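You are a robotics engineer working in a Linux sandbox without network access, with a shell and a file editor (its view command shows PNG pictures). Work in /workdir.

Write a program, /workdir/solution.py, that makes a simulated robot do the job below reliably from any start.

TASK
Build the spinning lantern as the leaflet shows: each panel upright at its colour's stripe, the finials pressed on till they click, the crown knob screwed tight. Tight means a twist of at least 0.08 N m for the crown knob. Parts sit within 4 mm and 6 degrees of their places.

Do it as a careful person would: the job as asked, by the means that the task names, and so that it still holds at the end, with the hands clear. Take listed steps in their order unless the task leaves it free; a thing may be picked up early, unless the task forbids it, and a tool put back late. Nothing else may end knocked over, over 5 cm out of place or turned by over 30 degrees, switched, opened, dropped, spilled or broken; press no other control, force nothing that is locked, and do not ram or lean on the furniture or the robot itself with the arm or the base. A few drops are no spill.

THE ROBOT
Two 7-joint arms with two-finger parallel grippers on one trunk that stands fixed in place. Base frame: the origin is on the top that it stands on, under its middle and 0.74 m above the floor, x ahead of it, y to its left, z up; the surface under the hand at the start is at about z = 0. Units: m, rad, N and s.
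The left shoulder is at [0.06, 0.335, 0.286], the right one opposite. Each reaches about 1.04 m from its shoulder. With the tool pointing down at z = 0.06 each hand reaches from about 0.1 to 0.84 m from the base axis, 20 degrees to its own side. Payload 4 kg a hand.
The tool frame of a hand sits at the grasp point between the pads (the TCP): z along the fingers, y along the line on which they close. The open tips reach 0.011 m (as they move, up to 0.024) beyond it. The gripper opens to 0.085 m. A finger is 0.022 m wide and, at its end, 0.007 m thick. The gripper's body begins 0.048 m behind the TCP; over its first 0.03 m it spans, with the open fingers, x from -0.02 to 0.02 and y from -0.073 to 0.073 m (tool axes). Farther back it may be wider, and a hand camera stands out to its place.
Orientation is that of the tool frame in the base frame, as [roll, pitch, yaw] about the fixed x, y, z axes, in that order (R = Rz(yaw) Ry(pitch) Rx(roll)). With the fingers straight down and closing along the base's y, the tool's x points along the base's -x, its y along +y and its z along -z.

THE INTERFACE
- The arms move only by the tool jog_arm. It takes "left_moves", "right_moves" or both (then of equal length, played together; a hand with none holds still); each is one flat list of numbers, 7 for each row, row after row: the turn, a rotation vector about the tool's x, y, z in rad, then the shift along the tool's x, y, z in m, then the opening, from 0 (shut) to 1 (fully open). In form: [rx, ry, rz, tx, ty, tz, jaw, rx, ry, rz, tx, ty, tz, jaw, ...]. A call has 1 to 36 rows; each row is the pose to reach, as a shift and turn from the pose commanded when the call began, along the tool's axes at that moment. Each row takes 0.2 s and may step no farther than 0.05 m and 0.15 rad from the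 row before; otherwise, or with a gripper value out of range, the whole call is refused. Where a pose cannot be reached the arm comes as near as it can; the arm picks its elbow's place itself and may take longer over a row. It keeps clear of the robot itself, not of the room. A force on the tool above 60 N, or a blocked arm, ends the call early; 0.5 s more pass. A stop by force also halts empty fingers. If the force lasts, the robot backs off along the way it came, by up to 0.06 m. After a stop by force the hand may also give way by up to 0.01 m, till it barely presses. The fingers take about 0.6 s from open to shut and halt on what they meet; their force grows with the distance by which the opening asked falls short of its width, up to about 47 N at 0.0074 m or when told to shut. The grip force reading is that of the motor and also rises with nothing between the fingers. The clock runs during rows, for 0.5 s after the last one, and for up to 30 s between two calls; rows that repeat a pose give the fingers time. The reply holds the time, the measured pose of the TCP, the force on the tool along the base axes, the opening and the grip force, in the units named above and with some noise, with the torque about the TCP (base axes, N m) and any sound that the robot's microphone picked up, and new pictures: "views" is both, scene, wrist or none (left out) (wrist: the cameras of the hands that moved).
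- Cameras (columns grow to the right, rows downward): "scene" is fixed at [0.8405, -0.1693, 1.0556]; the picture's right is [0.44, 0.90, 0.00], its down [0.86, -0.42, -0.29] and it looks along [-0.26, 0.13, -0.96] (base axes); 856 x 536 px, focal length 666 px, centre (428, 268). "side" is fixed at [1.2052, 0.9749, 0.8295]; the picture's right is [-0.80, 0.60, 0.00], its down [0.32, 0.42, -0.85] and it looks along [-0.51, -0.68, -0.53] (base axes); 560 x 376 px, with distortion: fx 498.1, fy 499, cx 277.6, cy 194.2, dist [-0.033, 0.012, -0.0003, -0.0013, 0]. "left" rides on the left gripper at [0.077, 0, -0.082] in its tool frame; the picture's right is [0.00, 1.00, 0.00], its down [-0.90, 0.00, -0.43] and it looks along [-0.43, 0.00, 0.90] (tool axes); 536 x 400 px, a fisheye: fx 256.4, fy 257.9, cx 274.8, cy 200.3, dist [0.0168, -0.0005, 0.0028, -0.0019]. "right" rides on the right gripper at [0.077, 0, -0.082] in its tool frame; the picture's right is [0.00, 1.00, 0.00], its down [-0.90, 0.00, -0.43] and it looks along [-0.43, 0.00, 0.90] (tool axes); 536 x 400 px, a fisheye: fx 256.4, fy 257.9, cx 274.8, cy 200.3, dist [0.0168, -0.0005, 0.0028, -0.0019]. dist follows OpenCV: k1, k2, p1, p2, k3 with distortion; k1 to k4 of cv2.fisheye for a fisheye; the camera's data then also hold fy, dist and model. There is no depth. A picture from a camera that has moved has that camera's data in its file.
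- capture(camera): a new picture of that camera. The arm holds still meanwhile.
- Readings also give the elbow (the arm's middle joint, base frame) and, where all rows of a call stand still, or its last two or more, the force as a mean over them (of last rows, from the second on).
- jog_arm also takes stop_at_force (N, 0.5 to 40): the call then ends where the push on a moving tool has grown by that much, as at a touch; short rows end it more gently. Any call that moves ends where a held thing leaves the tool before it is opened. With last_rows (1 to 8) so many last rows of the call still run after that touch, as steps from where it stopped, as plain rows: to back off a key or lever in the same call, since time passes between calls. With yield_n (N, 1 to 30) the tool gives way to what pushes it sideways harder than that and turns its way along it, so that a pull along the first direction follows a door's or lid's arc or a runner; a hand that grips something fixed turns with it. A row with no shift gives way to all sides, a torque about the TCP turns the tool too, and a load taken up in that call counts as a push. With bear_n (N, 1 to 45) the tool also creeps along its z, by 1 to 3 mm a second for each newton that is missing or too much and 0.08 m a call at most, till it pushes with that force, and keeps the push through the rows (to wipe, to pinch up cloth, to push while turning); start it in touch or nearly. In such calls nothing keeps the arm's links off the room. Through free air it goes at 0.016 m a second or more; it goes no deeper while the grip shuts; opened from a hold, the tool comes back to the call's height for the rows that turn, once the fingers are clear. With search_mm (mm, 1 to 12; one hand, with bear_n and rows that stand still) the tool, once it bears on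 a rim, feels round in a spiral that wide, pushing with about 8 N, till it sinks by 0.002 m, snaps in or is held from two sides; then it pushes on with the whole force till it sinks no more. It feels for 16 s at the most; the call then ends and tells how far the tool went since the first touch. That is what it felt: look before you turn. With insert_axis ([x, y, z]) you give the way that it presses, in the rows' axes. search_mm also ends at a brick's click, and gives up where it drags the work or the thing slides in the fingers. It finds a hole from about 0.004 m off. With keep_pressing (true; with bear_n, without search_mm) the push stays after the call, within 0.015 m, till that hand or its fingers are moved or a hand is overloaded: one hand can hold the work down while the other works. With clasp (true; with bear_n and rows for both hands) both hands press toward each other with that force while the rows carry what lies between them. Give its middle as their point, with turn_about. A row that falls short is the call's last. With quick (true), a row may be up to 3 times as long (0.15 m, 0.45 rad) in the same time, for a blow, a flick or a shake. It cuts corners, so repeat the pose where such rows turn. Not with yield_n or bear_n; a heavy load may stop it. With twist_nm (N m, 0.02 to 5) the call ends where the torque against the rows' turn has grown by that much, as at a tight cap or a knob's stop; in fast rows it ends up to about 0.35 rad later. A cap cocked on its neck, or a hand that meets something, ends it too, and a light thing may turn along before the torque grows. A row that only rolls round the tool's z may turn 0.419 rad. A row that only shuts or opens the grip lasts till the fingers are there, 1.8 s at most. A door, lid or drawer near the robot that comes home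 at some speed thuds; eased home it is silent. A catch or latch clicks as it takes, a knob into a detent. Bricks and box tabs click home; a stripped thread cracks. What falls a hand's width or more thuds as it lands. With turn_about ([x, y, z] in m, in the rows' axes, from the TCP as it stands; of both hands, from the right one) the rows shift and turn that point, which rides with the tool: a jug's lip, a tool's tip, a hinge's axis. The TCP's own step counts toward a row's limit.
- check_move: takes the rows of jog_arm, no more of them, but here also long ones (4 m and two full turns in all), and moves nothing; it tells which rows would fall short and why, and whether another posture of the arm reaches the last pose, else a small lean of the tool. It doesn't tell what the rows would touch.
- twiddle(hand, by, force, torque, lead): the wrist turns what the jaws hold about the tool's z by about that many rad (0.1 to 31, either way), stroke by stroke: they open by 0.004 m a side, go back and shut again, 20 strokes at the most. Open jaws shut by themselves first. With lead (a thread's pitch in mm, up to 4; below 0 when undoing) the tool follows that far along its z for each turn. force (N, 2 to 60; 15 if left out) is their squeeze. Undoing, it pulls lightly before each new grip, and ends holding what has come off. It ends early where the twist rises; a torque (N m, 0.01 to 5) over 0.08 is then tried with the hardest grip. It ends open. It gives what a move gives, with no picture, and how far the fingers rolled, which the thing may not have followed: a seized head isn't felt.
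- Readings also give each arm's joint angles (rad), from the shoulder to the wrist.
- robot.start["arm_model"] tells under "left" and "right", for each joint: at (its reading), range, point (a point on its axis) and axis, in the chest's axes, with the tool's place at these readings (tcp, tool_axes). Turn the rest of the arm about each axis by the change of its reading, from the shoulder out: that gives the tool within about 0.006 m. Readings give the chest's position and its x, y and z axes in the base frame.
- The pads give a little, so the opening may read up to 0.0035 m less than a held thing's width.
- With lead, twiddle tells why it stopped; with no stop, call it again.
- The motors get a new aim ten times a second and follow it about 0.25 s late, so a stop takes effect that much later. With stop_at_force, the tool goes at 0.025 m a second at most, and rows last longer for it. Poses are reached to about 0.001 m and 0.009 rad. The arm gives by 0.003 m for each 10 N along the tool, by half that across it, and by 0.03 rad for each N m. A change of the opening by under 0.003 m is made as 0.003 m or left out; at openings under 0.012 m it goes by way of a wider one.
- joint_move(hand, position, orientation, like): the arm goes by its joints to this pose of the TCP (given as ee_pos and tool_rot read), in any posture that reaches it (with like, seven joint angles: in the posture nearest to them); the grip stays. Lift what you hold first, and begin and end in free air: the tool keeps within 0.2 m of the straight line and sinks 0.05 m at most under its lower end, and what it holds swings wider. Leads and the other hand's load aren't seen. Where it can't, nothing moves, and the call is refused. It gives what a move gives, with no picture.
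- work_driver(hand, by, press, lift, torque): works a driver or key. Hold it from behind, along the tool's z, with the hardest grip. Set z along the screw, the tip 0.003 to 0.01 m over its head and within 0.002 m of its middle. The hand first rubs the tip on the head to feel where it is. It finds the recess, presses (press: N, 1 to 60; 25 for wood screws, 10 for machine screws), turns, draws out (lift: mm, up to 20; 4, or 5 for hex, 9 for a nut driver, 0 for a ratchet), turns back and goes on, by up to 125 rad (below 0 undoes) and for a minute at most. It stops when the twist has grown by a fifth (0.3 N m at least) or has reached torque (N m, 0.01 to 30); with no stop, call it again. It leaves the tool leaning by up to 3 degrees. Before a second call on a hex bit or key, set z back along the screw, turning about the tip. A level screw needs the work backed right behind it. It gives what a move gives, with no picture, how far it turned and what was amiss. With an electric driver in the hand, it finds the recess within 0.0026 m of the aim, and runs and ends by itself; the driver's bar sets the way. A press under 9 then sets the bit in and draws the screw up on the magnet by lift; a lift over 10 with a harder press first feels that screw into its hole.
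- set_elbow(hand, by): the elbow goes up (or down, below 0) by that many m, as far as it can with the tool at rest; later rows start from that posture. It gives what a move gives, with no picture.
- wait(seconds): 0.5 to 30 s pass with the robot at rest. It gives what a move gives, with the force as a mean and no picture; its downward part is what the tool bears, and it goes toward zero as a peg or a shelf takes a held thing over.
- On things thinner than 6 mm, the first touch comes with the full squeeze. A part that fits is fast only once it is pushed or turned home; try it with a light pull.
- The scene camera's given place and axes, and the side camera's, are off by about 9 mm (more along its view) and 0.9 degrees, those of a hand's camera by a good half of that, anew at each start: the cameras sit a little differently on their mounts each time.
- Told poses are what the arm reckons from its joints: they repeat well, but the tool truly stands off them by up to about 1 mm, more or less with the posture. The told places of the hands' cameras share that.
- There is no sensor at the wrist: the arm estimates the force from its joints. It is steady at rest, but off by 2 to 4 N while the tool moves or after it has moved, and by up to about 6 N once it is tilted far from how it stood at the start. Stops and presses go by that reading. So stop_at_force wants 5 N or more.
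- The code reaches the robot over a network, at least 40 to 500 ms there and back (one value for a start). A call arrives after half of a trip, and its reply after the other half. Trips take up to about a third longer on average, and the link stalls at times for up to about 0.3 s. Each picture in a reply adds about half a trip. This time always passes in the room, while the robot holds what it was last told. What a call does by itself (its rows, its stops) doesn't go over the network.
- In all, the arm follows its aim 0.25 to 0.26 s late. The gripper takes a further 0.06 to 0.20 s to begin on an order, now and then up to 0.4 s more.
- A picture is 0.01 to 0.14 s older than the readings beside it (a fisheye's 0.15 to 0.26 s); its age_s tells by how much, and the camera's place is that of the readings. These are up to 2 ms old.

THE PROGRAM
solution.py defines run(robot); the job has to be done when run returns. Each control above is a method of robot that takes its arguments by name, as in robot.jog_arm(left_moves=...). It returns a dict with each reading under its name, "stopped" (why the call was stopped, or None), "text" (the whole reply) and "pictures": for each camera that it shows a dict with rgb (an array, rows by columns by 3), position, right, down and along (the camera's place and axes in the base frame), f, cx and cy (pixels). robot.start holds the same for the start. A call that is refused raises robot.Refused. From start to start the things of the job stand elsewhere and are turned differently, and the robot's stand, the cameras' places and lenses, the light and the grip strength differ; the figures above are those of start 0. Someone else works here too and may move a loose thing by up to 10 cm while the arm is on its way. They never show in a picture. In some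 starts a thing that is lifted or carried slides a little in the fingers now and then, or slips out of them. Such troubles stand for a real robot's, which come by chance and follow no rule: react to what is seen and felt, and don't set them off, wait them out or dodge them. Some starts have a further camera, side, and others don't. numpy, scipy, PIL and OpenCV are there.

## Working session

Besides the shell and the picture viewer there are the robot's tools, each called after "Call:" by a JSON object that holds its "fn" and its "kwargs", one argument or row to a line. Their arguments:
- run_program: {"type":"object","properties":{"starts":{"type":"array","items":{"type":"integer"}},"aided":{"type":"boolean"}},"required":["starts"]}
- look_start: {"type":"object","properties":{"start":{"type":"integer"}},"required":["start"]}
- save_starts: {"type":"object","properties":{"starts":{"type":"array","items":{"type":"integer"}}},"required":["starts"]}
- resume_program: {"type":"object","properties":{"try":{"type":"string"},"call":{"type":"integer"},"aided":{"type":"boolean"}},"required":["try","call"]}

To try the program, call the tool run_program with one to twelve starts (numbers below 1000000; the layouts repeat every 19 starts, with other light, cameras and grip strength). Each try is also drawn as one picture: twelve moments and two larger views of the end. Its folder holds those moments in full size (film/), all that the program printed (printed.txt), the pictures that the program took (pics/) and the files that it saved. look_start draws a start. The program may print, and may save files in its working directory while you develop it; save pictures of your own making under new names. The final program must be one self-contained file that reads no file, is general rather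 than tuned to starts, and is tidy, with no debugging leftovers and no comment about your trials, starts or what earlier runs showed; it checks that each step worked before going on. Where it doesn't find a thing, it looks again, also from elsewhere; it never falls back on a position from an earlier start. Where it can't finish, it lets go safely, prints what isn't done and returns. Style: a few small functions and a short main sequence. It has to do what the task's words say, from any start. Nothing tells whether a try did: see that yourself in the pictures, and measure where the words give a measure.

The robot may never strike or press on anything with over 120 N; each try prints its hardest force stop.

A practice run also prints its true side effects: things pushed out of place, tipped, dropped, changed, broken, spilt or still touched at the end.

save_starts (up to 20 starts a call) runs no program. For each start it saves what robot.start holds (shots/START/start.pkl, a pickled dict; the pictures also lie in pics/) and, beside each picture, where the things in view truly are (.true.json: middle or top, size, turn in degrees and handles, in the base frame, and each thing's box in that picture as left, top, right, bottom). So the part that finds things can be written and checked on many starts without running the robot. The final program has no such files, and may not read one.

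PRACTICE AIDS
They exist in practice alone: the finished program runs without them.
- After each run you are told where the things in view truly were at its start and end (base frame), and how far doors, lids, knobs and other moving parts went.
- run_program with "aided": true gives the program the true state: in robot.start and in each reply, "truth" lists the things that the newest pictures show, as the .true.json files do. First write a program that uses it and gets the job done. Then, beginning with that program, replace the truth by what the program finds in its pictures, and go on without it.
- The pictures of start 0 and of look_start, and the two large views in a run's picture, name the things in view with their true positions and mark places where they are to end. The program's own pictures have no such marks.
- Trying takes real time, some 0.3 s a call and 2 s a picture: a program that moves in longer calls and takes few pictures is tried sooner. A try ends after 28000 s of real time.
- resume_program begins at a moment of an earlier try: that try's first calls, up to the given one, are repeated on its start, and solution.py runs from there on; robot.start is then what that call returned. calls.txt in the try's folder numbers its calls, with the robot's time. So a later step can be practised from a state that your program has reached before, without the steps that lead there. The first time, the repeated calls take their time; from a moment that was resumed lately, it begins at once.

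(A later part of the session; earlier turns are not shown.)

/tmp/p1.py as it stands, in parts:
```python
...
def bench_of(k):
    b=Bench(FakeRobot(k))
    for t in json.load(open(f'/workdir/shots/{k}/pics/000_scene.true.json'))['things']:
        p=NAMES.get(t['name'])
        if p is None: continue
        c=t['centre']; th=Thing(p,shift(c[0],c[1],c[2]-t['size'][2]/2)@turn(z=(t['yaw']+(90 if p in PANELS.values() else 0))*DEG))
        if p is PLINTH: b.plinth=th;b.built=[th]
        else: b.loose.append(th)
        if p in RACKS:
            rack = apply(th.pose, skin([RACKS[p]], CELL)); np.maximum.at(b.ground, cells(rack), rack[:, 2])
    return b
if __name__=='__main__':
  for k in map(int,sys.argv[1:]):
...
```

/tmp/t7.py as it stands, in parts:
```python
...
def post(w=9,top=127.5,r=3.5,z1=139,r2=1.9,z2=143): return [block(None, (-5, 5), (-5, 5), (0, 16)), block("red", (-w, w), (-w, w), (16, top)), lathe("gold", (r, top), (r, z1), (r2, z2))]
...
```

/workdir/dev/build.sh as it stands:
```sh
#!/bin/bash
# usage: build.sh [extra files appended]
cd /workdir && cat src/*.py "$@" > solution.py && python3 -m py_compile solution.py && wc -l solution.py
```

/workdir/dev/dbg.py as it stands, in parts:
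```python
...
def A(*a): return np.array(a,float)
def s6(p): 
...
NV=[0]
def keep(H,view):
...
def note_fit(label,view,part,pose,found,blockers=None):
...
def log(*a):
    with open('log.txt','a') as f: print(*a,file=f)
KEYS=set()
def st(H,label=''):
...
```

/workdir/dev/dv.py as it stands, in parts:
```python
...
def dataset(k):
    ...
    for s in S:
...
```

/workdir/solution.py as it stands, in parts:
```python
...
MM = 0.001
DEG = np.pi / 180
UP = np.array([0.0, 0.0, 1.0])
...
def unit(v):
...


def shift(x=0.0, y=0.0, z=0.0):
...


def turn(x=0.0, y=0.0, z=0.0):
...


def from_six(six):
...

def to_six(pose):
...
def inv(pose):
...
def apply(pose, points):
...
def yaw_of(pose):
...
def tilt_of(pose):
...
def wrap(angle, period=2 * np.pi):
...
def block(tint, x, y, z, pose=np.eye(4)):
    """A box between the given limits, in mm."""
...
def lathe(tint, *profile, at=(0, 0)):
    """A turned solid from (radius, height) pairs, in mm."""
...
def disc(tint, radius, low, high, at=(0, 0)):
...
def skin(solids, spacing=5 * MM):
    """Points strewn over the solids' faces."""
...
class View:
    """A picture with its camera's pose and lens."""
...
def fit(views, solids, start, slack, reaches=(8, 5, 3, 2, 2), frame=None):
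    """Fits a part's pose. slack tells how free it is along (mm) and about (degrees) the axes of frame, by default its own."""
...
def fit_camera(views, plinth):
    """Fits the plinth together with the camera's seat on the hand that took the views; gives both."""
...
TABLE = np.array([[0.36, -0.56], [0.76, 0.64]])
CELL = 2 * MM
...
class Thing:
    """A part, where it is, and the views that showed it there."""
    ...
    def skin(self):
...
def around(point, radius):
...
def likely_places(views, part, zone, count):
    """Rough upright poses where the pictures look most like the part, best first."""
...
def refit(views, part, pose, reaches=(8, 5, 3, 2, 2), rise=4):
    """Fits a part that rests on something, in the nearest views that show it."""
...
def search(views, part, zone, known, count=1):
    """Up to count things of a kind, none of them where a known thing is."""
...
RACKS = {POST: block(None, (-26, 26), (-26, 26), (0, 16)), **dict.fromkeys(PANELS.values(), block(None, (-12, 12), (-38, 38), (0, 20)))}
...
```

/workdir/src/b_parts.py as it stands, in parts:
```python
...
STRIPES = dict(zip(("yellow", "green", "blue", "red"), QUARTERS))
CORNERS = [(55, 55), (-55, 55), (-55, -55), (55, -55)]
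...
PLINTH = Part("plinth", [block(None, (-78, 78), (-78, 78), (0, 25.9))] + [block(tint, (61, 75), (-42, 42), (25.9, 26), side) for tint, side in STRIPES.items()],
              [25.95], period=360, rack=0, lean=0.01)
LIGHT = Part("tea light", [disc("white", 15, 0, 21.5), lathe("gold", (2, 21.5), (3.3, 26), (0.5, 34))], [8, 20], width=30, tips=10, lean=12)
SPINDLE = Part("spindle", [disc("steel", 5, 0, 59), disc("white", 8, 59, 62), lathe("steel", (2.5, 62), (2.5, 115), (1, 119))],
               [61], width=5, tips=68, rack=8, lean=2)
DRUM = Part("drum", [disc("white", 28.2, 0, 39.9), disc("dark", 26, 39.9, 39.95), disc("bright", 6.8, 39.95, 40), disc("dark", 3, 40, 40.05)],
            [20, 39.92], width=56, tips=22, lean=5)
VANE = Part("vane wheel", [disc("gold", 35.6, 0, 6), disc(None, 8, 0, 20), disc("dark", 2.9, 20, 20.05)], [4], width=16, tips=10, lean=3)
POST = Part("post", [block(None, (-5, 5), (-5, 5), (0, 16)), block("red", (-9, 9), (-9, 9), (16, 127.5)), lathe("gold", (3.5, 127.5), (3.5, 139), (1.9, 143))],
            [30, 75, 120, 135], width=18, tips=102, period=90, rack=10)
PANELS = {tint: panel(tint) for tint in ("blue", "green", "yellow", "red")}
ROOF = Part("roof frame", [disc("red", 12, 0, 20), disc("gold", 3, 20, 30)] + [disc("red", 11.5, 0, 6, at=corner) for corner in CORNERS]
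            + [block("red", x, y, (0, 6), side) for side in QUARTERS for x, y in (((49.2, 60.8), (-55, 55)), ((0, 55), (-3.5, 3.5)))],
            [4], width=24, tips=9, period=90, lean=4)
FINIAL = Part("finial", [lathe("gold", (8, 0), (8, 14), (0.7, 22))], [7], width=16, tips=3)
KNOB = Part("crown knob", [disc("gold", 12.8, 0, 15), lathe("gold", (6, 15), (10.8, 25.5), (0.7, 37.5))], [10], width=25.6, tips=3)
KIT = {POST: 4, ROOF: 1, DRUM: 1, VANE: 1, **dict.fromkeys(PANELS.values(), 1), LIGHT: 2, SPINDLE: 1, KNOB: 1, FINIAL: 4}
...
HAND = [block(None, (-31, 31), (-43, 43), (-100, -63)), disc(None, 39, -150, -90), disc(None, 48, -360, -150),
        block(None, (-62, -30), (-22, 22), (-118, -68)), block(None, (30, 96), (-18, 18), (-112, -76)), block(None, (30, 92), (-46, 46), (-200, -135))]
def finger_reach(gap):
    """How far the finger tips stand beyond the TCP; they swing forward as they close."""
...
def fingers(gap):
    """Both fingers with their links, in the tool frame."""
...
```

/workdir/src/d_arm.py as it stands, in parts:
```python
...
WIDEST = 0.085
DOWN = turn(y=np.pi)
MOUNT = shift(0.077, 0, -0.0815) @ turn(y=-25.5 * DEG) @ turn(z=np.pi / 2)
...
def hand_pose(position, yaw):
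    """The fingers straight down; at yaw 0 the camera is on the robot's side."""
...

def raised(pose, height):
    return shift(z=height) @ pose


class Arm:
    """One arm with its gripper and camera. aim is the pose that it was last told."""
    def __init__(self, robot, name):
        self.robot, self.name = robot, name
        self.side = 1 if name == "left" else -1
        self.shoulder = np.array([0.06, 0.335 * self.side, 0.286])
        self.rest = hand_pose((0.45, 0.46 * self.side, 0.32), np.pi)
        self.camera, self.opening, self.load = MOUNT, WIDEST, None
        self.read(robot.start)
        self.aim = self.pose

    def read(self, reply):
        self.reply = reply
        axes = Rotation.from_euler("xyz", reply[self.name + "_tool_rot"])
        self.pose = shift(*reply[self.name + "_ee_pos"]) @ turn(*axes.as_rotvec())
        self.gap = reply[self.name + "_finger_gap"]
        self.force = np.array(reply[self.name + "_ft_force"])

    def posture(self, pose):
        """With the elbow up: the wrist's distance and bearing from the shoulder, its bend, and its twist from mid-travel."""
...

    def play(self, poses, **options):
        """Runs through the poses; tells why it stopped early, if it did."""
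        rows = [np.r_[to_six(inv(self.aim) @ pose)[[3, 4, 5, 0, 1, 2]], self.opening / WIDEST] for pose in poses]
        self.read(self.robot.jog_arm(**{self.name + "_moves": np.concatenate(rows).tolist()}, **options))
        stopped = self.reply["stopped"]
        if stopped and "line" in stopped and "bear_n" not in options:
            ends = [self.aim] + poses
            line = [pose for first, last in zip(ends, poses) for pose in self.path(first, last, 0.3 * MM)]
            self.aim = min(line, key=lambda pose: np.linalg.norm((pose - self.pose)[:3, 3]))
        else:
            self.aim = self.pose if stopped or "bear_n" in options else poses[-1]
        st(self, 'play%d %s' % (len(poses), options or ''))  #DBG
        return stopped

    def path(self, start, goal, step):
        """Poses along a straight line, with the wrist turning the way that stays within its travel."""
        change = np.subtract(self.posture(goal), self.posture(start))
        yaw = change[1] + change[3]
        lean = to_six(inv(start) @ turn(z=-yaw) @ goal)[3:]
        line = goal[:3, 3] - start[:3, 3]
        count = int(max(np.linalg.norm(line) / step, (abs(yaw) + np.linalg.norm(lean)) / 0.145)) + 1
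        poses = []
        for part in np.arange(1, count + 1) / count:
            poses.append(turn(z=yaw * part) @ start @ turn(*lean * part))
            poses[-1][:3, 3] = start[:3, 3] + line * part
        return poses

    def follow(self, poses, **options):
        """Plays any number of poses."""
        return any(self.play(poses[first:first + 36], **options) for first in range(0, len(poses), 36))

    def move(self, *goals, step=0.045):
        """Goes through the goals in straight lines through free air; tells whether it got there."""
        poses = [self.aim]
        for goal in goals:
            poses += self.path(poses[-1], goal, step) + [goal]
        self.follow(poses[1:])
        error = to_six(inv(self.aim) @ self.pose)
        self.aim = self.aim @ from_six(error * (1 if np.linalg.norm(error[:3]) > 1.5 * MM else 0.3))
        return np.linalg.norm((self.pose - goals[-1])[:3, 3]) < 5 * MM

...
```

View /tmp/b.png

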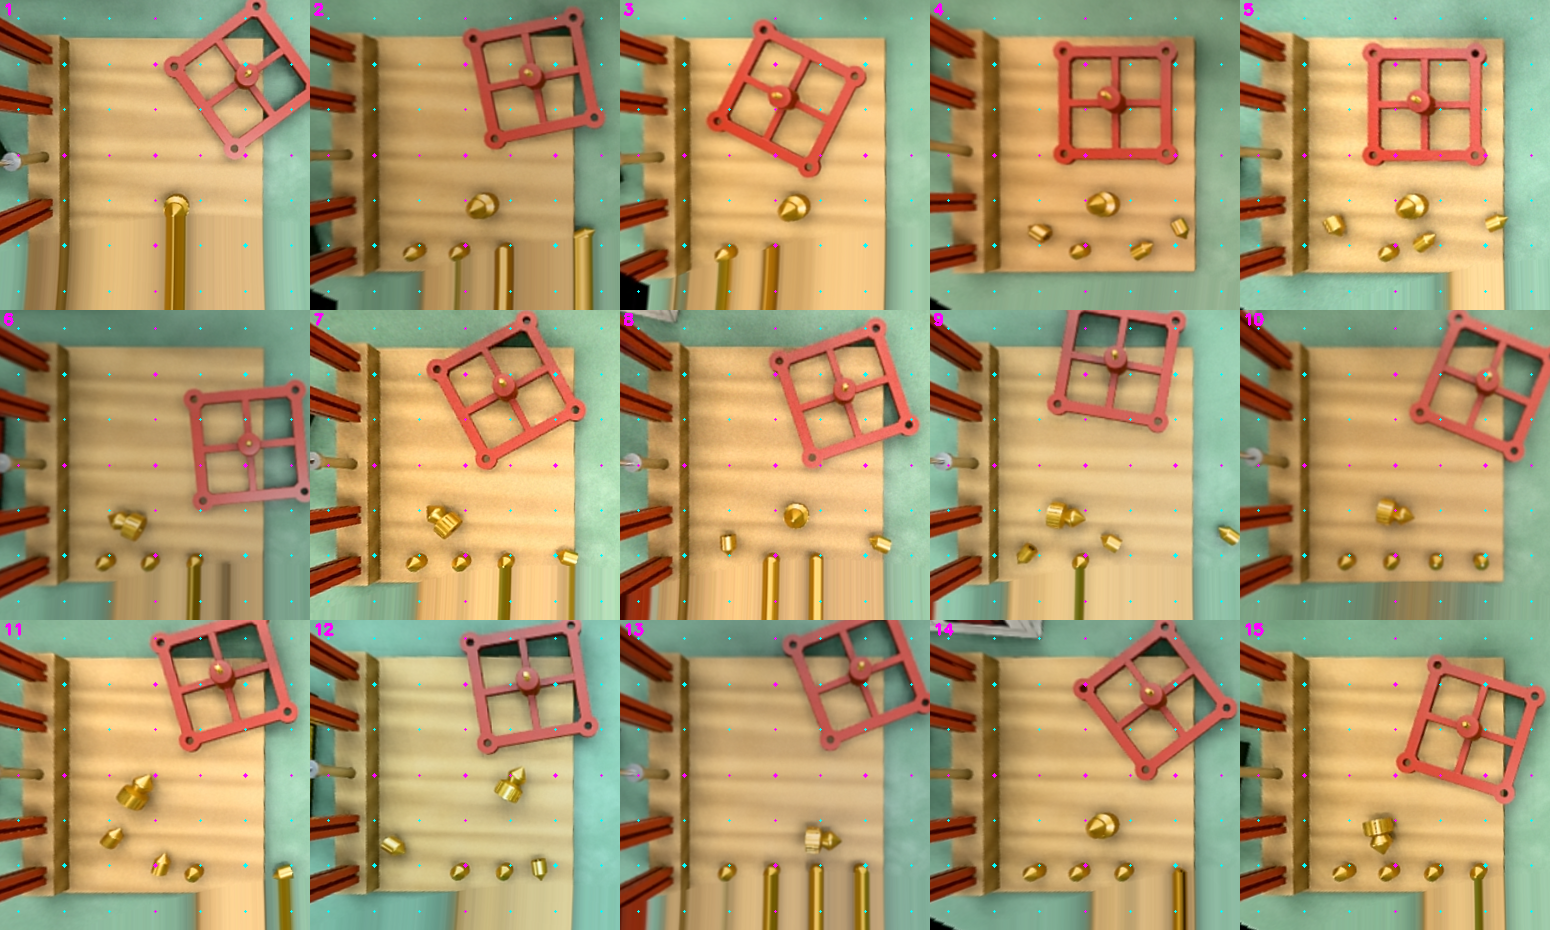

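```bash
cd /workdir; python3 - <<'EOF'
import re
def sub(f,a,b,n=1):
    s=open(f).read(); assert a in s,(f,a); open(f,'w').write(s.replace(a,b) if n==0 else s.replace(a,b,n))
B='src/b_parts.py'
sub(B,'(16, 127.5)), lathe("gold", (3.5, 127.5), (3.5, 139), (1.9, 143))','(16, 126.4)), lathe("gold", (3.4, 126.4), (3.4, 138.9), (1.8, 142.5))')
sub(B,'[disc("gold", 35.6, 0, 6), disc(None, 8, 0, 20), disc("dark", 2.9, 20, 20.05)]','[disc("gold", 35.4, 0, 6.7), disc(None, 8, 0, 20.5), disc("dark", 2.9, 20.5, 20.55)]')
sub(B,'(8, 14), (0.7, 22)','(8, 13.8), (0.7, 22)')
D='src/d_arm.py'
sub(D,'''def raised(pose, height):
    return shift(z=height) @ pose
''','''def upright(pose):
    return hand_pose(pose[:3, 3], yaw_of(pose @ DOWN))


def raised(pose, height):
    return shift(z=height) @ pose
''')
s=open(D).read()
s=s[:s.index('    def play(')]+'''    def play(self, poses, **options):
        """Runs through the poses; tells whether it stopped early."""
        rows = [np.r_[to_six(inv(self.aim) @ pose)[[3, 4, 5, 0, 1, 2]], self.opening / WIDEST] for pose in poses]
        self.read(self.robot.jog_arm(**{self.name + "_moves": np.concatenate(rows).tolist()}, **options))
        reason, miss = self.reply["stopped"], to_six(inv(poses[-1]) @ self.pose)
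        stopped = bool(reason) or np.linalg.norm(miss[:3]) > 12 * MM or np.linalg.norm(miss[3:]) > 4 * DEG
        if reason and "row's line" in reason and "bear_n" not in options:
            line = [pose for first, last in zip([self.aim] + poses, poses) for pose in self.path(first, last, 0.3 * MM)]
            self.aim = min(line, key=lambda pose: np.linalg.norm((pose - self.pose)[:3, 3]))
        else:
            self.aim = self.pose if stopped or "bear_n" in options else poses[-1]
        st(self, 'play%d %s' % (len(poses), {k: v for k, v in options.items() if k != 'insert_axis'} or ''), stopped and not reason)  #DBG
        return stopped

    def path(self, start, goal, step):
        """Poses along a straight line, with the wrist turning the way that stays within its travel."""
        change = np.subtract(self.posture(upright(goal)), self.posture(upright(start)))
        yaw = change[1] + change[3]
        lean = to_six(inv(start) @ turn(z=-yaw) @ goal)[3:]
        line = goal[:3, 3] - start[:3, 3]
        count = int(max(np.linalg.norm(line) / step, (abs(yaw) + np.linalg.norm(lean)) / 0.145)) + 1
        poses = []
        for part in np.arange(1, count + 1) / count:
            poses.append(turn(z=yaw * part) @ start @ turn(*lean * part))
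            poses[-1][:3, 3] = start[:3, 3] + line * part
        return poses

    def through(self, goals, step):
        """Poses from the aim through the goals, with a pause at each."""
        return [pose for start, goal in zip([self.aim, *goals], goals) for pose in self.path(start, goal, step) + [goal]]

    def follow(self, poses, **options):
        """Plays any number of poses; tells whether it stopped early."""
        return any(self.play(poses[first:first + 36], **options) for first in range(0, len(poses), 36))

    def move(self, *goals, step=0.045):
        """Goes through the goals in straight lines through free air; tells whether it got there."""
        stopped = self.follow(self.through(goals, step))
        error = to_six(inv(self.aim) @ self.pose)
        self.aim = self.aim @ from_six(error * (1 if np.linalg.norm(error[:3]) > 1.5 * MM else 0.3))
        return not stopped

    def feel(self, *legs, force=8):
        """Goes down through the legs, each a goal and a step for each row, till it touches; tells whether it did."""
        poses = [self.aim]
        for goal, step in legs:
            if goal[2, 3] < poses[-1][2, 3]:
                poses += self.path(poses[-1], goal, step)
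        return self.follow(poses[1:], stop_at_force=force)

    def grip(self, opening):
        self.opening = float(np.clip(opening, 0, WIDEST))
        self.play([self.aim])

    def holds(self, part):
        return -min(5 * MM, 0.6 * part.width) < self.gap - part.width < 2.5 * MM

    def snap(self):
        view = View(self.robot.capture(camera=self.name)["pictures"][self.name], self.pose @ self.camera)
        view.tool, view.blockers = self.pose, [(fingers(self.gap), self.pose)]
        keep(self, view)  #DBG
        return view
'''
s=s.replace('''        self.camera, self.opening, self.load = MOUNT, WIDEST, None
''','''        self.camera, self.opening, self.load, self.heard = MOUNT, WIDEST, None, ""
''').replace('''        self.force = np.array(reply[self.name + "_ft_force"])
''','''        self.force = np.array(reply[self.name + "_ft_force"])
        self.heard += str(reply.get("heard") or "")
''')
open(D,'w').write(s)
EOF
cat > src/e_bench.py <<'EOF'


# ---------------------------------------------------------------- the bench

FIELD = np.array([[0.1, -0.7], [0.9, 0.8]])
BOARD = 8 * MM
HAND_SKIN = skin(HAND, 9 * MM)
SLOT = [block(None, (-12, 12), (-38, 38), (0, 20))]
TRAY = [block(None, (-130, 130), (-15, 15), (0, 26)), block(None, (-130, 130), (15, 229), (0, 8))]
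ON_TRAY = (POST, SPINDLE, ROOF, FINIAL, KNOB)


class Trouble(Exception):
    """A step that can't be finished."""


def cells(points):
    return tuple(((points[:, :2].clip(*FIELD) - FIELD[0]) / CELL).round().astype(int).T)


def survey_poses(arm):
    near, far = (0.22, 0.44) if arm.side > 0 else (-0.12, -0.32)
    return [hand_pose((x, y, 0.22), np.pi) for x, y in ((0.64, near), (0.5, near), (0.5, far), (0.64, far))]


def half_table(arm):
    return TABLE.clip((0, -0.05), None) if arm.side > 0 else TABLE.clip(None, (1, 0.15))


class Bench:
    """The arms and all that stands before them."""

    def __init__(self, robot):
        self.robot, self.arms = robot, [Arm(robot, "right"), Arm(robot, "left")]
        self.plinth, self.tray, self.loose, self.built = None, None, [], []
        # The leaflet leans back from the near edge of the work.
        x = np.arange(FIELD[0, 0], FIELD[1, 0] + CELL, CELL)
        self.ground = np.tile(np.interp(x, (0.27, 0.405), (0.28, 0))[:, None], cells(FIELD)[1][1] + 1).astype(np.float32)

    def add_fixture(self, solids, pose):
        points = apply(pose, skin(solids, CELL / 2))
        np.maximum.at(self.ground, cells(points), points[:, 2])

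    def relief(self, margin, without=None):
        """The height of everything over each spot, widened by the margin."""
        heights = self.ground.copy()
        for thing in self.loose + self.built:
            if thing is not without:
                np.maximum.at(heights, cells(thing.skin), thing.skin[:, 2])
        size = 2 * round(margin / CELL) + 1
        return cv2.dilate(heights, cv2.getStructuringElement(cv2.MORPH_ELLIPSE, (size, size)))

    def way(self, arm, goal):
        """Corners up, across and down to the goal, or to as near over it as is safe.

        Half way the hand straightens and draws in if the direct way strains the arm."""
        relief = self.relief(14 * MM)
        body = np.vstack([HAND_SKIN, skin(fingers(arm.gap)), skin(fingers(arm.opening))] + ([arm.load.skin] if arm.load else []))

        def safe_level(poses):
            return 14 * MM + max(pose[2, 3] + np.max(relief[cells(points)] - points[:, 2]) for pose in poses for points in [apply(pose, body)])

        goal = raised(goal, max(0, safe_level([goal]) - goal[2, 3]))
        direct = arm.path(arm.aim, goal, 0.015)
        middle = upright(direct[len(direct) // 2])
        inward = unit(arm.shoulder - middle[:3, 3]) * (1, 1, 0)
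        ways = []
        for vias in ([], [middle], [shift(*inward * 0.05) @ middle]):
            level = safe_level([arm.aim] + arm.through([*vias, goal], 0.015))
            start, *others = [raised(pose, max(0, level - pose[2, 3])) for pose in (arm.aim, *vias, goal)]
            ways.append([start] * int(level > arm.aim[2, 3]) + others + [goal] * int(level > goal[2, 3]))
        return min(ways, key=lambda corners: max(0.8, *map(arm.strain, arm.through(corners, 0.03))) + 0.1 * len(corners))

    def travel(self, arm, goal):
        """Takes a hand to the goal, once the other one is out of the way."""
        for other in self.arms:
            if other is not arm and goal is not arm.rest and np.linalg.norm((other.aim - other.rest)[:3, 3]) > 0.02:
                self.travel(other, other.rest)
        for _ in range(3):
            if arm.move(*self.way(arm, goal)) or (arm.load and not arm.holds(arm.load.part)):
                return
            arm.move(raised(arm.aim, 0.02))
        raise Trouble(f"the {arm.name} arm's way is blocked")

    def look_from(self, arm, poses):
        views = []
        for pose in poses:
            self.travel(arm, pose)
            views.append(arm.snap())
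        return views

    def calibrate(self, arm, seed):
        """Looks at the plinth from all round and at the arm's side of the table; fits the plinth and the hand camera's seat."""
        ring = [hand_pose(seed[:3, 3] + (0, 0, height), yaw * DEG * arm.side) @ shift(x=-back)
                for yaw, height, back in ((25, 0.26, 0), (100, 0.22, 0.02), (180, 0.2, 0.04), (265, 0.22, 0.02))]
        views = self.look_from(arm, ring[:3])
        arm.move(raised(ring[2], -0.09))
        views.append(arm.snap())
        arm.move(ring[2])
        views += self.look_from(arm, ring[3:])
        start = likely_places(views, PLINTH, around(seed[:3, 3], 0.14), 1)
        views += self.look_from(arm, survey_poses(arm))
        found, arm.camera = fit_camera(views, start[0])
        log('calibrated', arm.name, s6(found.pose), found.support, s6(inv(MOUNT) @ arm.camera))  #DBG
        self.plinth = Thing(PLINTH, found.pose)
        return views

    def survey(self):
        """Finds the plinth and the loose parts."""
        picture = self.robot.start["pictures"]["scene"]
        camera = np.vstack([np.array([picture[key] for key in ("right", "down", "along", "position")]).T, (0, 0, 0, 1)])
        seed = likely_places([View(picture, camera)], PLINTH, TABLE, 1)[0]
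        for arm in self.arms:
            arm.move(raised(arm.aim, max(0, 0.3 - arm.aim[2, 3])), hand_pose((0.47, 0.4 * arm.side, 0.3), 60 * DEG * arm.side))
        self.arms[1].rest, rest = self.arms[1].aim, self.arms[1].rest
        views = {self.arms[0]: self.calibrate(self.arms[0], seed)}
        self.arms[1].rest = rest
        views[self.arms[1]] = self.calibrate(self.arms[1], seed)
        self.built = [self.plinth]
        for part in KIT:
            for arm in self.arms_for(part):
                self.note(part, views[arm], half_table(arm))
        self.add_racks()

    def arms_for(self, part):
        return self.arms[::-1] if part in ON_TRAY else self.arms

    def add_racks(self):
        """The panels stand in slots, and the posts in a row along the edge of a tray."""
        for thing in self.loose:
            if thing.part in PANELS.values():
                self.add_fixture(SLOT, thing.pose)
        row = np.array([thing.pose[:2, 3] for thing in self.loose if thing.part in (POST, SPINDLE)])
        if len(row) > 2:
            along = np.linalg.svd(row - row.mean(0))[2][0]
            self.tray = shift(*(row.min(0) + row.max(0)) / 2) @ turn(z=np.arctan(along[1] / along[0]))
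            self.add_fixture(TRAY, self.tray)

    def missing(self, part):
        return KIT[part] - sum(thing.part is part for thing in self.loose + self.built)

    def note(self, part, views, zone):
        """Adds the missing parts of a kind that the views show in the zone."""
        if self.missing(part):
            for thing in search(views, part, zone, self.loose + self.built, self.missing(part)):
                log('found', part.name, s6(thing.pose), round(thing.support, 2))  #DBG
                thing.pose = rested(part, thing.pose)
                self.loose.append(thing)

    def look_for(self, part, point=None):
        """Searches for missing parts of a kind: round a point, if there is one, and then all over the table."""
        before = self.missing(part)
        if point is not None:
            spots = [np.r_[point[:2] + step, 0.19].clip((0.47, -0.42, 0), (0.66, 0.5, 1)) for step in ((-0.06, -0.05), (-0.06, 0.05), (0.02, 0))]
            views = self.look_from(self.arms[int(point[1] > 0)], [hand_pose(spot, np.pi) for spot in spots])
            self.note(part, views, around(point, 0.15).clip(*TABLE))
        for arm in self.arms_for(part):
            if self.missing(part) == before:
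                self.note(part, self.look_from(arm, survey_poses(arm)), half_table(arm))


def rested(part, pose):
    """The pose, set down on the table or on a board if it is nearly there."""
    lowest = apply(pose, part.bulk.points)[:, 2].min()
    error = lowest - (BOARD if lowest > BOARD / 2 else 0)
    return pose if part.racked or abs(error) > 3 * MM else raised(pose, -error)
EOF
cat > src/f_plan.py <<'EOF'


# ---------------------------------------------------------------- planning a grip

PAD = 11 * MM  # half a finger's width
PINCH = 8 * MM  # from the finger tips to the middle of the grip
PLAY = 16 * MM  # by which the fingers open wider than a part
CROWDING = {2 * MM: 8, 4 * MM: 1.5, 8 * MM: 0.5, 14 * MM: 0.15}  # the cost of coming so near to another thing
CARRY = 0.17  # the height at which a part passes over all others
ROCK = 18 * DEG  # from this tilt a finial or the knob rocks onto its foot by itself


class Plan:
    """Which arm takes a thing, its hand's pose in the thing's frame, and the thing's pose at the goal."""

    def __init__(self, cost, arm, thing, grip, goal):
        self.cost, self.arm, self.thing, self.grip, self.goal = cost, arm, thing, grip, goal


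class Rating:
    """Rates a hand's pose by the strain on the arm and by how near the open hand comes to other things."""

    def __init__(self, bench, thing, carry):
        self.reliefs, self.carry = [(bench.relief(margin, thing), cost) for margin, cost in CROWDING.items()], carry
        self.body = np.vstack([HAND_SKIN, skin(fingers(thing.part.width + PLAY), 4 * MM)])
        self.headroom = np.where(np.arange(len(self.body)) < len(HAND_SKIN), 10 * MM, -0.5 * MM)

    def __call__(self, arm, pose, grip):
        hand = pose @ grip
        strain = max(arm.strain(hand), arm.strain(raised(hand, max(0, self.carry - pose[2, 3]))))
        if strain > 20:
            return strain + 10
        points = apply(hand, self.body)
        spots, heights = cells(points), points[:, 2] - self.headroom
        return strain + 3 * abs(hand[2, 1]) + sum(cost for relief, cost in self.reliefs if np.any(relief[spots] > heights))


def crossing(arm, thing):
    """The cost of reaching over to the other arm's side."""
    return np.interp(thing.pose[1, 3] * arm.side, (-0.45, -0.3, 0, 0.1), (10, 2, 0.2, 0))


def grip_pose(part, yaw, lean, aside):
    """The hand's pose in the part's frame, leaning about the line on which the fingers close."""
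    tips = shift(aside, 0, part.tips + PAD * abs(np.sin(lean))) @ shift(x=-PINCH * np.sin(lean))
    return turn(z=yaw) @ tips @ turn(y=lean) @ DOWN @ shift(z=-finger_reach(part.width))


def grip_sets(part):
    """Lists of grips that differ in their yaw alone, each with its cost and those yaws."""
    flat = part in PANELS.values()
    yaws = np.array([90, 270] if flat else range(0, 360, 90 if part is POST else 15)) * DEG
    for lean in (0,) if part is KNOB else (0, 10, -10, 20, -20, 30, -30, 40, -40):
        for aside in (0, 20 * MM, -20 * MM) if flat else (0,):
            yield (lean / 30) ** 2 * (1.3 if lean > 0 else 1) + 15 * abs(aside), yaws, [grip_pose(part, yaw, lean * DEG, aside) for yaw in yaws]


def plan_carry(bench, thing, goal):
    """The easiest way to bring a standing thing to the goal, or to a pose that looks the same."""
    rate, period, plans = Rating(bench, thing, CARRY), thing.part.period, []
    for arm in bench.arms:
        for cost, yaws, grips in grip_sets(thing.part):
            cost += crossing(arm, thing)
            if not plans or cost < min(plan.cost for plan in plans):
                take, put = (np.array([rate(arm, pose, grip) for grip in grips]) for pose in (thing.pose, goal))
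                turns = yaws - yaws[:, None]
                costs = take[:, None] + put + (1000 * np.abs(wrap(turns, period)) if period else 0)
                first, last = np.unravel_index(costs.argmin(), costs.shape)
                plans.append(Plan(cost + costs.min(), arm, thing, grips[first], goal @ turn(z=turns[first, last])))
    return min(plans, key=lambda plan: plan.cost)


def belly_down(pose):
    """A round part's pose, turned about its axis so that its x points up."""
    return pose @ turn(z=np.arctan2(pose[2, 1], pose[2, 0]))


def lying_grips(part):
    """Grips on a lying part, in its belly-down frame, with the wrist tilted toward its tip so that it can be set on its foot."""
    for tilt in np.array([22, 30, 38, 46]) * DEG:
        up = PAD * np.sin(tilt) - 7 * MM
        corner = (2 * MM - (part.width / 2 + up + PAD * np.sin(tilt)) * np.sin(ROCK)) / np.cos(ROCK)
        for flip in (0, np.pi):
            yield shift(up, 0, corner + PAD * np.cos(tilt)) @ turn(y=np.pi / 2 - tilt) @ DOWN @ turn(z=flip) @ shift(z=-finger_reach(part.width))


def free_spots(bench, thing):
    """Level places for a small part: on the tray, else where it lies."""
    if bench.tray is None:
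        return [np.r_[thing.middle[:2], thing.skin[:, 2].min()]]
    spots = apply(bench.tray, [(x, y, BOARD) for x in (-0.07, -0.03, 0.01, 0.05) for y in (0.09, 0.14, 0.19)])
    return spots[bench.relief(36 * MM, thing)[cells(spots)] < BOARD + MM]


def plan_stand(bench, thing):
    """The easiest way to set a lying finial or knob on its foot."""
    part, rate, plans = thing.part, Rating(bench, thing, 0.05), []
    thing.pose = belly_down(thing.pose)
    tipped = shift(x=-part.width / 2) @ turn(y=-ROCK) @ shift(x=part.width / 2)
    goals = [shift(*spot) @ turn(z=yaw * DEG) @ tipped for spot in free_spots(bench, thing) for yaw in range(0, 360, 30)]
    takes = [(crossing(arm, thing) + rate(arm, thing.pose, grip), arm, grip) for arm in bench.arms for grip in lying_grips(part)]
    for take, arm, grip in sorted(takes, key=lambda take: take[0])[:4]:
        plans += [Plan(take + rate(arm, goal, grip), arm, thing, grip, goal) for goal in goals]
    return min(plans, key=lambda plan: plan.cost)
EOF
cat > src/g_job.py <<'EOF'


# ---------------------------------------------------------------- picking

class Slip(Exception):
    """A part has left the fingers."""


def screened(bench, arm, view, thing):
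    """The view, with all that may hide the thing marked as such."""
    others = [other for other in bench.built + bench.loose if other is not thing and np.linalg.norm(other.middle - thing.middle) < 0.17]
    view.blockers = [(fingers(arm.gap), view.tool)] + [(other.part.solids, other.pose) for other in others if other.part is not PLINTH]
    if arm.load:
        view.blockers.append((arm.load.part.solids, view.tool @ arm.load.pose))
    return view


def is_lying(thing):
    return tilt_of(thing.pose) > 1


def sight(bench, arm, thing):
    """Looks whether a loose thing is still there, and refines its pose."""
    part, view = thing.part, screened(bench, arm, arm.snap(), thing)
    found = refit([view], part, thing.pose, rise=0.5)
    note_fit('sight', view, part, thing.pose, found)  #DBG
    if found.support < 0.5 or found.count < 20:
        return False
    both = refit([view] + thing.views, part, found.pose, (3, 2, 2), rise=0.5)
    note_fit('both', view, part, thing.pose, both)  #DBG
    still = np.linalg.norm(Thing(part, both.pose).middle - Thing(part, found.pose).middle) < 4 * MM and both.support > 0.5
    pose, thing.views = (both.pose, thing.views + [view]) if still else (found.pose, [view])
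    if not part.period:
        pose = belly_down(pose) if is_lying(thing) else pose @ turn(z=yaw_of(inv(pose) @ thing.pose))
    thing.pose = rested(part, pose)
    return True


def grab(bench, plan):
    """Grips the thing as planned and lifts it a little; tells whether the hand has it."""
    arm, thing, part = plan.arm, plan.thing, plan.thing.part
    hand = thing.pose @ plan.grip
    back = unit(UP - hand[2, 1] * hand[:3, 1])
    clear = shift(*back * (thing.skin[:, 2].max() - apply(hand, skin(fingers(part.width)))[:, 2].min() + 14 * MM)) @ hand
    arm.move(clear)
    arm.feel((hand, 5 * MM))
    if arm.pose[2, 3] - hand[2, 3] < 2.5 * MM:
        arm.grip(part.width - 4 * MM if part is DRUM else 0)
        if arm.holds(part):
            # The fingers centre and square the part, but only across the line on which they close.
            error = to_six(inv(arm.pose) @ hand) * (1, 0, 1, 0, 1, 0)
            arm.move(shift(*back * 0.03) @ hand, step=0.012)
            if arm.holds(part):
                arm.load = Thing(part, from_six(error) @ inv(plan.grip))
                bench.loose.remove(thing)
                return True
    arm.grip(part.width + PLAY)
    arm.move(clear, step=0.02)
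    return False


def let_go(arm):
    """Opens the fingers and draws them up off the part."""
    part = arm.load.part
    rise = apply(arm.pose, arm.load.skin)[:, 2].max() - apply(arm.pose, skin(fingers(part.width)))[:, 2].min() + 25 * MM
    arm.load = None
    arm.grip(max(part.width + 11 * MM, 14 * MM))
    arm.move(raised(arm.aim, rise), step=0.02)


def stand_up(bench, plan):
    """Sets the held finial or knob on its foot at the plan's goal."""
    arm, part = plan.arm, plan.thing.part
    hand = plan.goal @ inv(arm.load.pose)
    bench.travel(arm, raised(hand, 0.02))
    if not arm.holds(part):
        raise Slip
    arm.move(raised(hand, 8 * MM))
    arm.feel((raised(hand, -4 * MM), 1.5 * MM), force=6)
    log('   stood at %.1f' % ((arm.pose - hand)[2, 3] * 1e3))  #DBG
    let_go(arm)
    foot = apply(plan.goal, (-part.width / 2, 0, 0)) + unit(plan.goal[:3, 0] * (1, 1, 0)) * part.width / 2
    bench.loose.append(Thing(part, shift(*foot)))


def pick(bench, part, goal):
    """Takes a part of the kind in the way that suits the goal, standing it up first if it lies; gives the plan."""
    for _ in range(10):
        if not any(thing.part is part for thing in bench.loose):
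            bench.look_for(part)
        things = [thing for thing in bench.loose if thing.part is part]
        plans = [plan_carry(bench, thing, goal) for thing in things if not is_lying(thing)] or [plan_stand(bench, thing) for thing in things]
        if not plans:
            raise Trouble(f"no {part.name} was found")
        plan = min(plans, key=lambda plan: plan.cost)
        arm, thing = plan.arm, plan.thing
        log('PICK', part.name, arm.name, 'cost %.2f' % plan.cost, 'grip', s6(plan.grip), 'at', s6(thing.pose), 'goal', s6(plan.goal))  #DBG
        arm.opening = min(part.width + PLAY, WIDEST)
        bench.travel(arm, raised(thing.pose @ plan.grip, 0.045 if is_lying(thing) else part.size[2] - part.tips + 0.03))
        if not sight(bench, arm, thing):
            bench.loose.remove(thing)
            bench.look_for(part, thing.middle)
        elif grab(bench, plan):
            if not is_lying(thing):
                return plan
            stand_up(bench, plan)
    raise Trouble(f"the {part.name} could not be picked up")


# ---------------------------------------------------------------- placing

class Seat:
    """A part's place on the plinth. entry is how far above it the part meets what guides it: the hosts, or else the plinth."""

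    def __init__(self, part, pose, entry, hosts=()):
        self.part, self.pose, self.entry, self.hosts, self.thing = part, pose, entry * MM, hosts, None


def check_load(arm, view):
    """Refines the pose of the part in the fingers."""
    load = arm.load
    view.blockers = [(fingers(arm.gap), view.tool)]
    pads = view.tool @ shift(z=finger_reach(arm.gap) - PINCH)
    found = fit([view], load.part.solids, view.tool @ load.pose, (1.5, 0.4, 1.5, 0.4, 2, 0.4), frame=pads)
    note_fit('load', view, load.part, view.tool @ load.pose, found)  #DBG
    log('   in hand change', s6(inv(pads) @ found.pose @ inv(view.tool @ load.pose) @ pads))  #DBG
    if found.support > 0.35:
        load.pose = inv(view.tool) @ found.pose


def check_plinth(bench, arm, view):
    """Refines the plinth's pose, and with it that of all that is built on it."""
    plinth = bench.plinth
    level = shift(*plinth.pose[:2, 3]) @ turn(z=yaw_of(plinth.pose))
    found = fit([screened(bench, arm, view, plinth)], PLINTH.solids, level, (2, 2, 0.2, 0.03, 0.03, 1.5))
    note_fit('plinth', view, PLINTH, plinth.pose, found)  #DBG
    if found.support > 0.45 and found.count > 60:
        change = found.pose @ inv(plinth.pose)
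        for thing in bench.built:
            thing.pose = change @ thing.pose


def host_offset(bench, arm, view, seat):
    """How far the tops of the seat's hosts stand off their places."""
    offsets = []
    for host in seat.hosts:
        thing, top = host.thing, (0, 0, host.part.size[2])
        found = fit([screened(bench, arm, view, thing)], thing.part.solids, thing.pose, (0.8, 0.8, 0.3, 0.7, 0.7, 2), (6, 4, 3, 2, 2))
        note_fit('host', view, thing.part, thing.pose, found)  #DBG
        if found.support > 0.4 and found.count > 15:
            thing.pose = found.pose
        offsets.append(apply(thing.pose, top) - apply(bench.plinth.pose @ host.pose, top))
    log('   offsets', (np.array(offsets) * 1e3).round(1).tolist())  #DBG
    return np.mean(offsets, axis=0) * (1, 1, 0) if offsets else np.zeros(3)


def lower(arm, seat, home, offset):
    """Lowers the part into its seat, feeling round for the way in if need be; gives how high it then stands over the seat."""
    mouth = shift(*offset) @ raised(home, seat.entry)
    arm.move(shift(*offset) @ raised(home, arm.aim[2, 3] - home[2, 3]), raised(mouth, 14 * MM), raised(mouth, 6 * MM), step=0.03)
    for attempt in range(3):
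        arm.feel((raised(mouth, -6 * MM), 2 * MM), (raised(home, 5 * MM), 5 * MM), (raised(home, -7 * MM), 2 * MM))
        height = arm.pose[2, 3] - home[2, 3]
        log('   height %.1f' % (height * 1e3), 'lateral', (arm.pose - home)[:2, 3] * 1e3)  #DBG
        if height < (seat.entry + 2 * MM if seat.part is KNOB else 3 * MM) or attempt == 2 or not arm.holds(seat.part):
            return height
        arm.play([arm.aim] * 3, bear_n=10, search_mm=3, insert_axis=(-UP @ arm.aim[:3, :3]).tolist())
        mouth, home = (shift(*(arm.pose - pose)[:2, 3]) @ pose for pose in (mouth, home))


def press(arm, forces):
    """Presses down, harder each time, till it clicks; tells whether it did."""
    inward = unit((arm.shoulder - arm.aim[:3, 3]) * (1, 1, 0))
    for force in forces:
        arm.feel((shift(*(0.15 * inward - UP) * 0.04) @ arm.aim, 2.5 * MM), force=force)
        if "snap" in arm.heard:
            return True
    return False


def click_finial(bench, arm, seat):
    arm.heard = ""
    arm.grip(0)
    tip = apply(seat.thing.pose, (0, 0, FINIAL.size[2]))
    hand = shift(*(tip - apply(arm.aim, (0, 0, finger_reach(0))))) @ arm.aim
    arm.move(raised(hand, 8 * MM))
    arm.feel((raised(hand, -6 * MM), 2 * MM))
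    log('   tip at %.1f' % ((arm.pose - hand)[2, 3] * 1e3))  #DBG
    press(arm, (16, 24, 32, 40))
    arm.move(raised(hand, 4 * MM))
    arm.feel((raised(hand, -6 * MM), 2 * MM))
    log('   tip now at %.1f' % ((arm.pose - hand)[2, 3] * 1e3))  #DBG
    arm.opening = 0.03
    arm.move(raised(hand, 25 * MM))


def screw_knob(bench, arm):
    for _ in range(4):
        arm.read(bench.robot.twiddle(hand=arm.name, by=31, force=30, torque=0.13, lead=1))
        arm.aim, arm.opening = arm.pose, arm.gap
        st(arm, 'twiddle', True)  #DBG
        if arm.reply["stopped"]:
            break


def place(bench, plan, seat):
    """Sets the held part into its seat and lets go."""
    arm, part = plan.arm, seat.part
    spot = inv(bench.plinth.pose) @ plan.goal
    hand = plan.goal @ plan.grip
    bench.travel(arm, shift(*unit(hand[:3, 0] * (1, 1, 0)) * -0.035) @ raised(hand, seat.entry + 0.02))
    if not arm.holds(part):
        raise Slip
    view = arm.snap()
    check_load(arm, view)
    check_plinth(bench, arm, view)
    offset = host_offset(bench, arm, view, seat)
    goal = bench.plinth.pose @ spot
    arm.heard = ""
    lower(arm, seat, goal @ inv(arm.load.pose), offset)
    if not arm.holds(part):
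        raise Slip
    if part is KNOB:
        screw_knob(bench, arm)
    seat.thing = Thing(part, shift(*offset * (part in (FINIAL, KNOB))) @ goal)
    bench.built.append(seat.thing)
    let_go(arm)
    if part is FINIAL:
        click_finial(bench, arm, seat)
    view = screened(bench, arm, arm.snap(), seat.thing)
    found = fit([view], part.solids, seat.thing.pose, (1.5, 1.5, 1.5, 1.5, 1.5, 2))
    note_fit('placed', view, part, seat.thing.pose, found)  #DBG


def mount(bench, seat):
    """Fetches a part for the seat and fits it, taking it up again if it slips out on the way."""
    save_state(bench, seat)  #DBG
    for _ in range(4):
        try:
            return place(bench, pick(bench, seat.part, bench.plinth.pose @ seat.pose), seat)
        except Slip:
            arm = next(arm for arm in bench.arms if arm.load)
            log('SLIP', seat.part.name, s6(arm.pose))  #DBG
            arm.load, arm.opening = None, WIDEST
            bench.look_for(seat.part, arm.pose[:3, 3])
    raise Trouble(f"the {seat.part.name} keeps slipping out of the fingers")


# ---------------------------------------------------------------- the leaflet

def leaflet(bench):
    """The seats in the leaflet's order; of like parts, the one farthest from the left shoulder comes first."""
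    corners = sorted(CORNERS, key=lambda corner: -np.linalg.norm(apply(bench.plinth.pose, np.r_[corner, 0] * MM) - bench.arms[1].shoulder))
    lights = [Seat(LIGHT, shift(x * MM, 0, 18 * MM), 8) for x in (28, -28)]
    spindle = Seat(SPINDLE, shift(z=8.5 * MM), 17.5)
    drum = Seat(DRUM, shift(z=71 * MM), 56.5, [spindle])
    vane = Seat(VANE, shift(z=111 * MM), 16.5, [drum])
    posts = [Seat(POST, shift(x * MM, y * MM, 10 * MM), 16) for x, y in corners]
    panels = [Seat(part, STRIPES[tint] @ shift(55 * MM, 0, 26 * MM), 110.5, [post for post in posts if post.pose[:3, 3] @ STRIPES[tint][:3, 0] > 0])
              for tint, part in PANELS.items()]
    roof = Seat(ROOF, shift(z=136.3 * MM), 16, posts)
    finials = [Seat(FINIAL, raised(post.pose, 132.5 * MM), 10, [post]) for post in posts]
    return [*lights, spindle, drum, vane, *posts, *panels, roof, *finials, Seat(KNOB, shift(z=156.3 * MM), 10, [roof])]


def build(bench):
    try:
        if bench.plinth is None:
            bench.survey()
            bench.seats = leaflet(bench)
        for seat in bench.seats:
            if seat.thing is None:
                mount(bench, seat)
    except Trouble as trouble:
        print("Not done:", trouble)
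    for arm in bench.arms:
        bench.travel(arm, arm.rest)


def run(robot):
    build(Bench(robot))
EOF
python3 - <<'EOF'
s=open('/workdir/dev/dbg.py').read()
s=s[:s.index('KEYS=set()')]+'''def st(H,label='',full=False):
    new={k:v for k,v in H.reply.items() if not k.startswith(('left','right','chest')) and k not in('stopped','text','time','pictures','truth') and v}
    q=H.reply[H.name+'_joint angles']; why=H.reply['stopped'] or ''
    if 'as much as was asked' in why: why='TOUCH '+why[11:17]
    log('   ',H.name[0],'#%d'%CALLS[0],label,'t',H.reply['time'],'p',H.pose[:3,3],'err',s6(inv(H.aim)@H.pose),'gap',H.gap,H.reply[H.name+'_gripper_force'],'F',H.force,'q6 %.1f q7 %.1f ey %.2f'%(q[5],q[6],H.reply[H.name+'_elbow'][1]),why[:200],new or '')
    if full: log('      TEXT',' | '.join(l for l in H.reply['text'].split('\\n') if not l.startswith(('left_','right_','chest','time')))[:700], H.reply[H.name+'_moment'])
CALLS=[0]
class Counted:
    def __init__(s,r): s.r=r; s.start=r.start; s.Refused=r.Refused
    def __getattr__(s,n):
        f=getattr(s.r,n)
        def g(**k):
            CALLS[0]+=1; return f(**k)
        return g
import io,base64,zlib,traceback,time
ALLP={p.name:p for p in [PLINTH,*KIT]}
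def flat(bench):
    T={id(t):i for i,t in enumerate(bench.loose+bench.built)}
    return dict(calls=CALLS[0],nv=NV[0],things=[(t.part.name,t.pose) for t in bench.loose+bench.built],nloose=len(bench.loose),ground=bench.ground.astype(np.float16),tray=bench.tray,
        arms=[dict(camera=a.camera,aim=a.aim,opening=a.opening) for a in bench.arms],seats=[(s.pose,T.get(id(s.thing))) for s in bench.seats])
def save_state(bench,seat):
    i=bench.seats.index(seat); log('STEP',i,seat.part.name,'call',CALLS[0],'cpu %.0f'%time.process_time(),'wall %.0f'%(time.time()-T0))
    open('state%02d.pkz'%i,'wb').write(zlib.compress(pickle.dumps(flat(bench))))
def restore(bench,d):
    CALLS[0]=d['calls']; NV[0]=d['nv']; T=[Thing(ALLP[n],p) for n,p in d['things']]
    bench.loose,bench.built=T[:d['nloose']],T[d['nloose']:]; bench.plinth=bench.built[0]; bench.ground=d['ground'].astype(np.float32); bench.tray=d['tray']
    for a,e in zip(bench.arms,d['arms']): a.__dict__.update(e)
    bench.seats=leaflet(bench)
    for s in bench.seats:
        for p,i in d['seats']:
            if i is not None and T[i].part is s.part and np.linalg.norm((p-s.pose)[:3,3])<.005: s.thing=T[i]
RESUME=None
T0=time.time()
def run(robot):
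    bench=Bench(Counted(robot))
    if RESUME: restore(bench,pickle.loads(zlib.decompress(base64.b64decode(RESUME))))
    try: build(bench)
    except Exception:
        log(traceback.format_exc()); print(traceback.format_exc()[-400:])
    log('END wall %.0f'%(time.time()-T0))
'''
open('/workdir/dev/dbg.py','w').write(s)
EOF
cat > dev/resume.sh <<'EOF'
#!/bin/bash
# usage: resume.sh run_dir step [extra]  -> builds solution.py that resumes there, prints the call number
cd /workdir; f=$(printf "%s/state%02d.pkz" $1 $2); echo "RESUME='$(base64 -w0 $f)'" > /tmp/res.py; dev/build.sh dev/dbg.py /tmp/res.py $3; grep "^STEP $2 " $1/log.txt
EOF
chmod +x dev/resume.sh; dev/build.sh dev/dbg.py
cat > /tmp/p2.py <<'EOF'
exec(open('/tmp/p1.py').read().replace("if __name__=='__main__':","if 0:").replace("if p in RACKS","if 0"))
CAL=pickle.load(open('/workdir/dev/cal.pkl','rb'))
for k in map(int,sys.argv[1:]):
    b=bench_of(k); b.add_racks(); S,tr=dataset(k); V=[s['view'] for s in S if s['hand']=='left']
    for v in V: v.pose=v.tool@CAL[k,'left']
    b.loose=[t for t in b.loose if t.part is not FINIAL]
    for p in (KNOB,FINIAL): b.note(p,V,half_table(b.arms[1]))
    b.loose=[t for t in b.loose if t.part in (FINIAL,KNOB)]; P=b.plinth.pose
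    b.built+=[Thing(POST,P@shift(*A(*c,10)*MM)) for c in CORNERS]+[Thing(ROOF,P@shift(z=.136))]
    out=[];t0=time.time()
    b.loose=[t for t in b.loose if is_lying(t) or t.part is KNOB]
    for t in sorted(b.loose,key=lambda t:t.part is KNOB):
        if not is_lying(t): continue
        pl=plan_stand(b,t); h=t.pose@pl.grip; g=pl.goal@pl.grip; a=pl.arm
        out.append('%s%s %.1f dir%.0f tilt%.0f cam%s bend%.1f/%.1f tw%.1f/%.1f'%(t.part.name[0],a.name[0],pl.cost,np.arctan2(t.pose[1,2],t.pose[0,2])/DEG,180-tilt_of(h)/DEG,'U' if h[2,0]>0 else 'L',a.posture(h)[2],a.posture(g)[2],a.posture(h)[3],a.posture(g)[3]))
        b.loose.remove(t)
    print(k,' | '.join(out),'%.0fs'%(time.time()-t0))
EOF
python3 /tmp/p2.py $(seq 1 15)
```

```text
1195 solution.py
1 fl 0.5 dir-71 tilt29 camL bend1.4/1.1 tw-1.1/2.3 0s
2 fl 2.4 dir115 tilt38 camU bend0.9/1.6 tw-2.2/-0.0 0s
3 fl 1.2 dir58 tilt23 camL bend1.5/1.4 tw0.8/-2.4 | fl 33.6 dir15 tilt23 camL bend2.0/1.4 tw0.1/-2.4 0s
4 fl 0.2 dir-117 tilt30 camU bend0.9/1.7 tw2.0/0.1 | fl 0.2 dir125 tilt46 camL bend0.8/0.7 tw0.7/2.1 | fl 0.9 dir36 tilt22 camL bend1.5/1.3 tw0.4/-2.5 0s
5 fl 0.2 dir110 tilt44 camL bend1.1/0.6 tw0.8/1.9 | fl 1.0 dir28 tilt22 camL bend1.5/1.4 tw0.5/-2.4 | fl 10.3 dir123 tilt46 camL bend0.8/0.6 tw0.7/1.9 0s
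6 fl 33.8 dir30 tilt23 camL bend2.0/1.5 tw0.4/-2.4 | cl 0.2 dir-112 tilt31 camU bend0.8/1.7 tw2.1/0.0 0s
7 fl 0.1 dir-108 tilt28 camU bend0.8/1.7 tw1.9/-0.1 | cl 0.2 dir-132 tilt32 camU bend0.6/1.7 tw2.1/0.0 0s
8 fl 11.0 dir4 tilt25 camL bend1.9/1.6 tw0.1/-2.4 | fl 0.2 dir-112 tilt37 camL bend0.7/0.9 tw-1.0/-2.2 0s
9 fl 0.2 dir-123 tilt37 camU bend0.5/1.5 tw2.3/-0.0 | fl 1.5 dir-41 tilt20 camL bend1.5/1.6 tw-0.5/-2.4 | fl 0.2 dir-119 tilt32 camU bend0.7/1.7 tw2.0/0.2 | cl 0.1 dir82 tilt44 camL bend1.4/0.5 tw0.8/1.8 1s
10 cl 0.2 dir80 tilt45 camL bend1.5/0.5 tw0.7/1.9 0s
11 fl 5.3 dir160 tilt44 camL bend0.6/0.6 tw0.2/1.9 | fl 1.0 dir-71 tilt34 camU bend1.4/1.5 tw2.2/0.0 | fl 1.3 dir137 tilt38 camL bend0.5/0.7 tw0.6/-2.2 | cl 8.1 dir141 tilt40 camL bend0.6/0.8 tw0.3/2.2 1s
12 fl 32.0 dir11 tilt24 camL bend2.0/1.3 tw0.1/-2.4 | fl 2.8 dir59 tilt21 camL bend1.3/1.3 tw0.9/-2.4 | cl 7.1 dir151 tilt20 camL bend0.3/1.5 tw1.7/-2.4 0s
13 cl 0.2 dir86 tilt42 camL bend1.5/0.5 tw0.8/1.8 0s
14 fl 1.9 dir-36 tilt22 camL bend1.7/1.4 tw-0.6/-2.4 0s
15  0s
```

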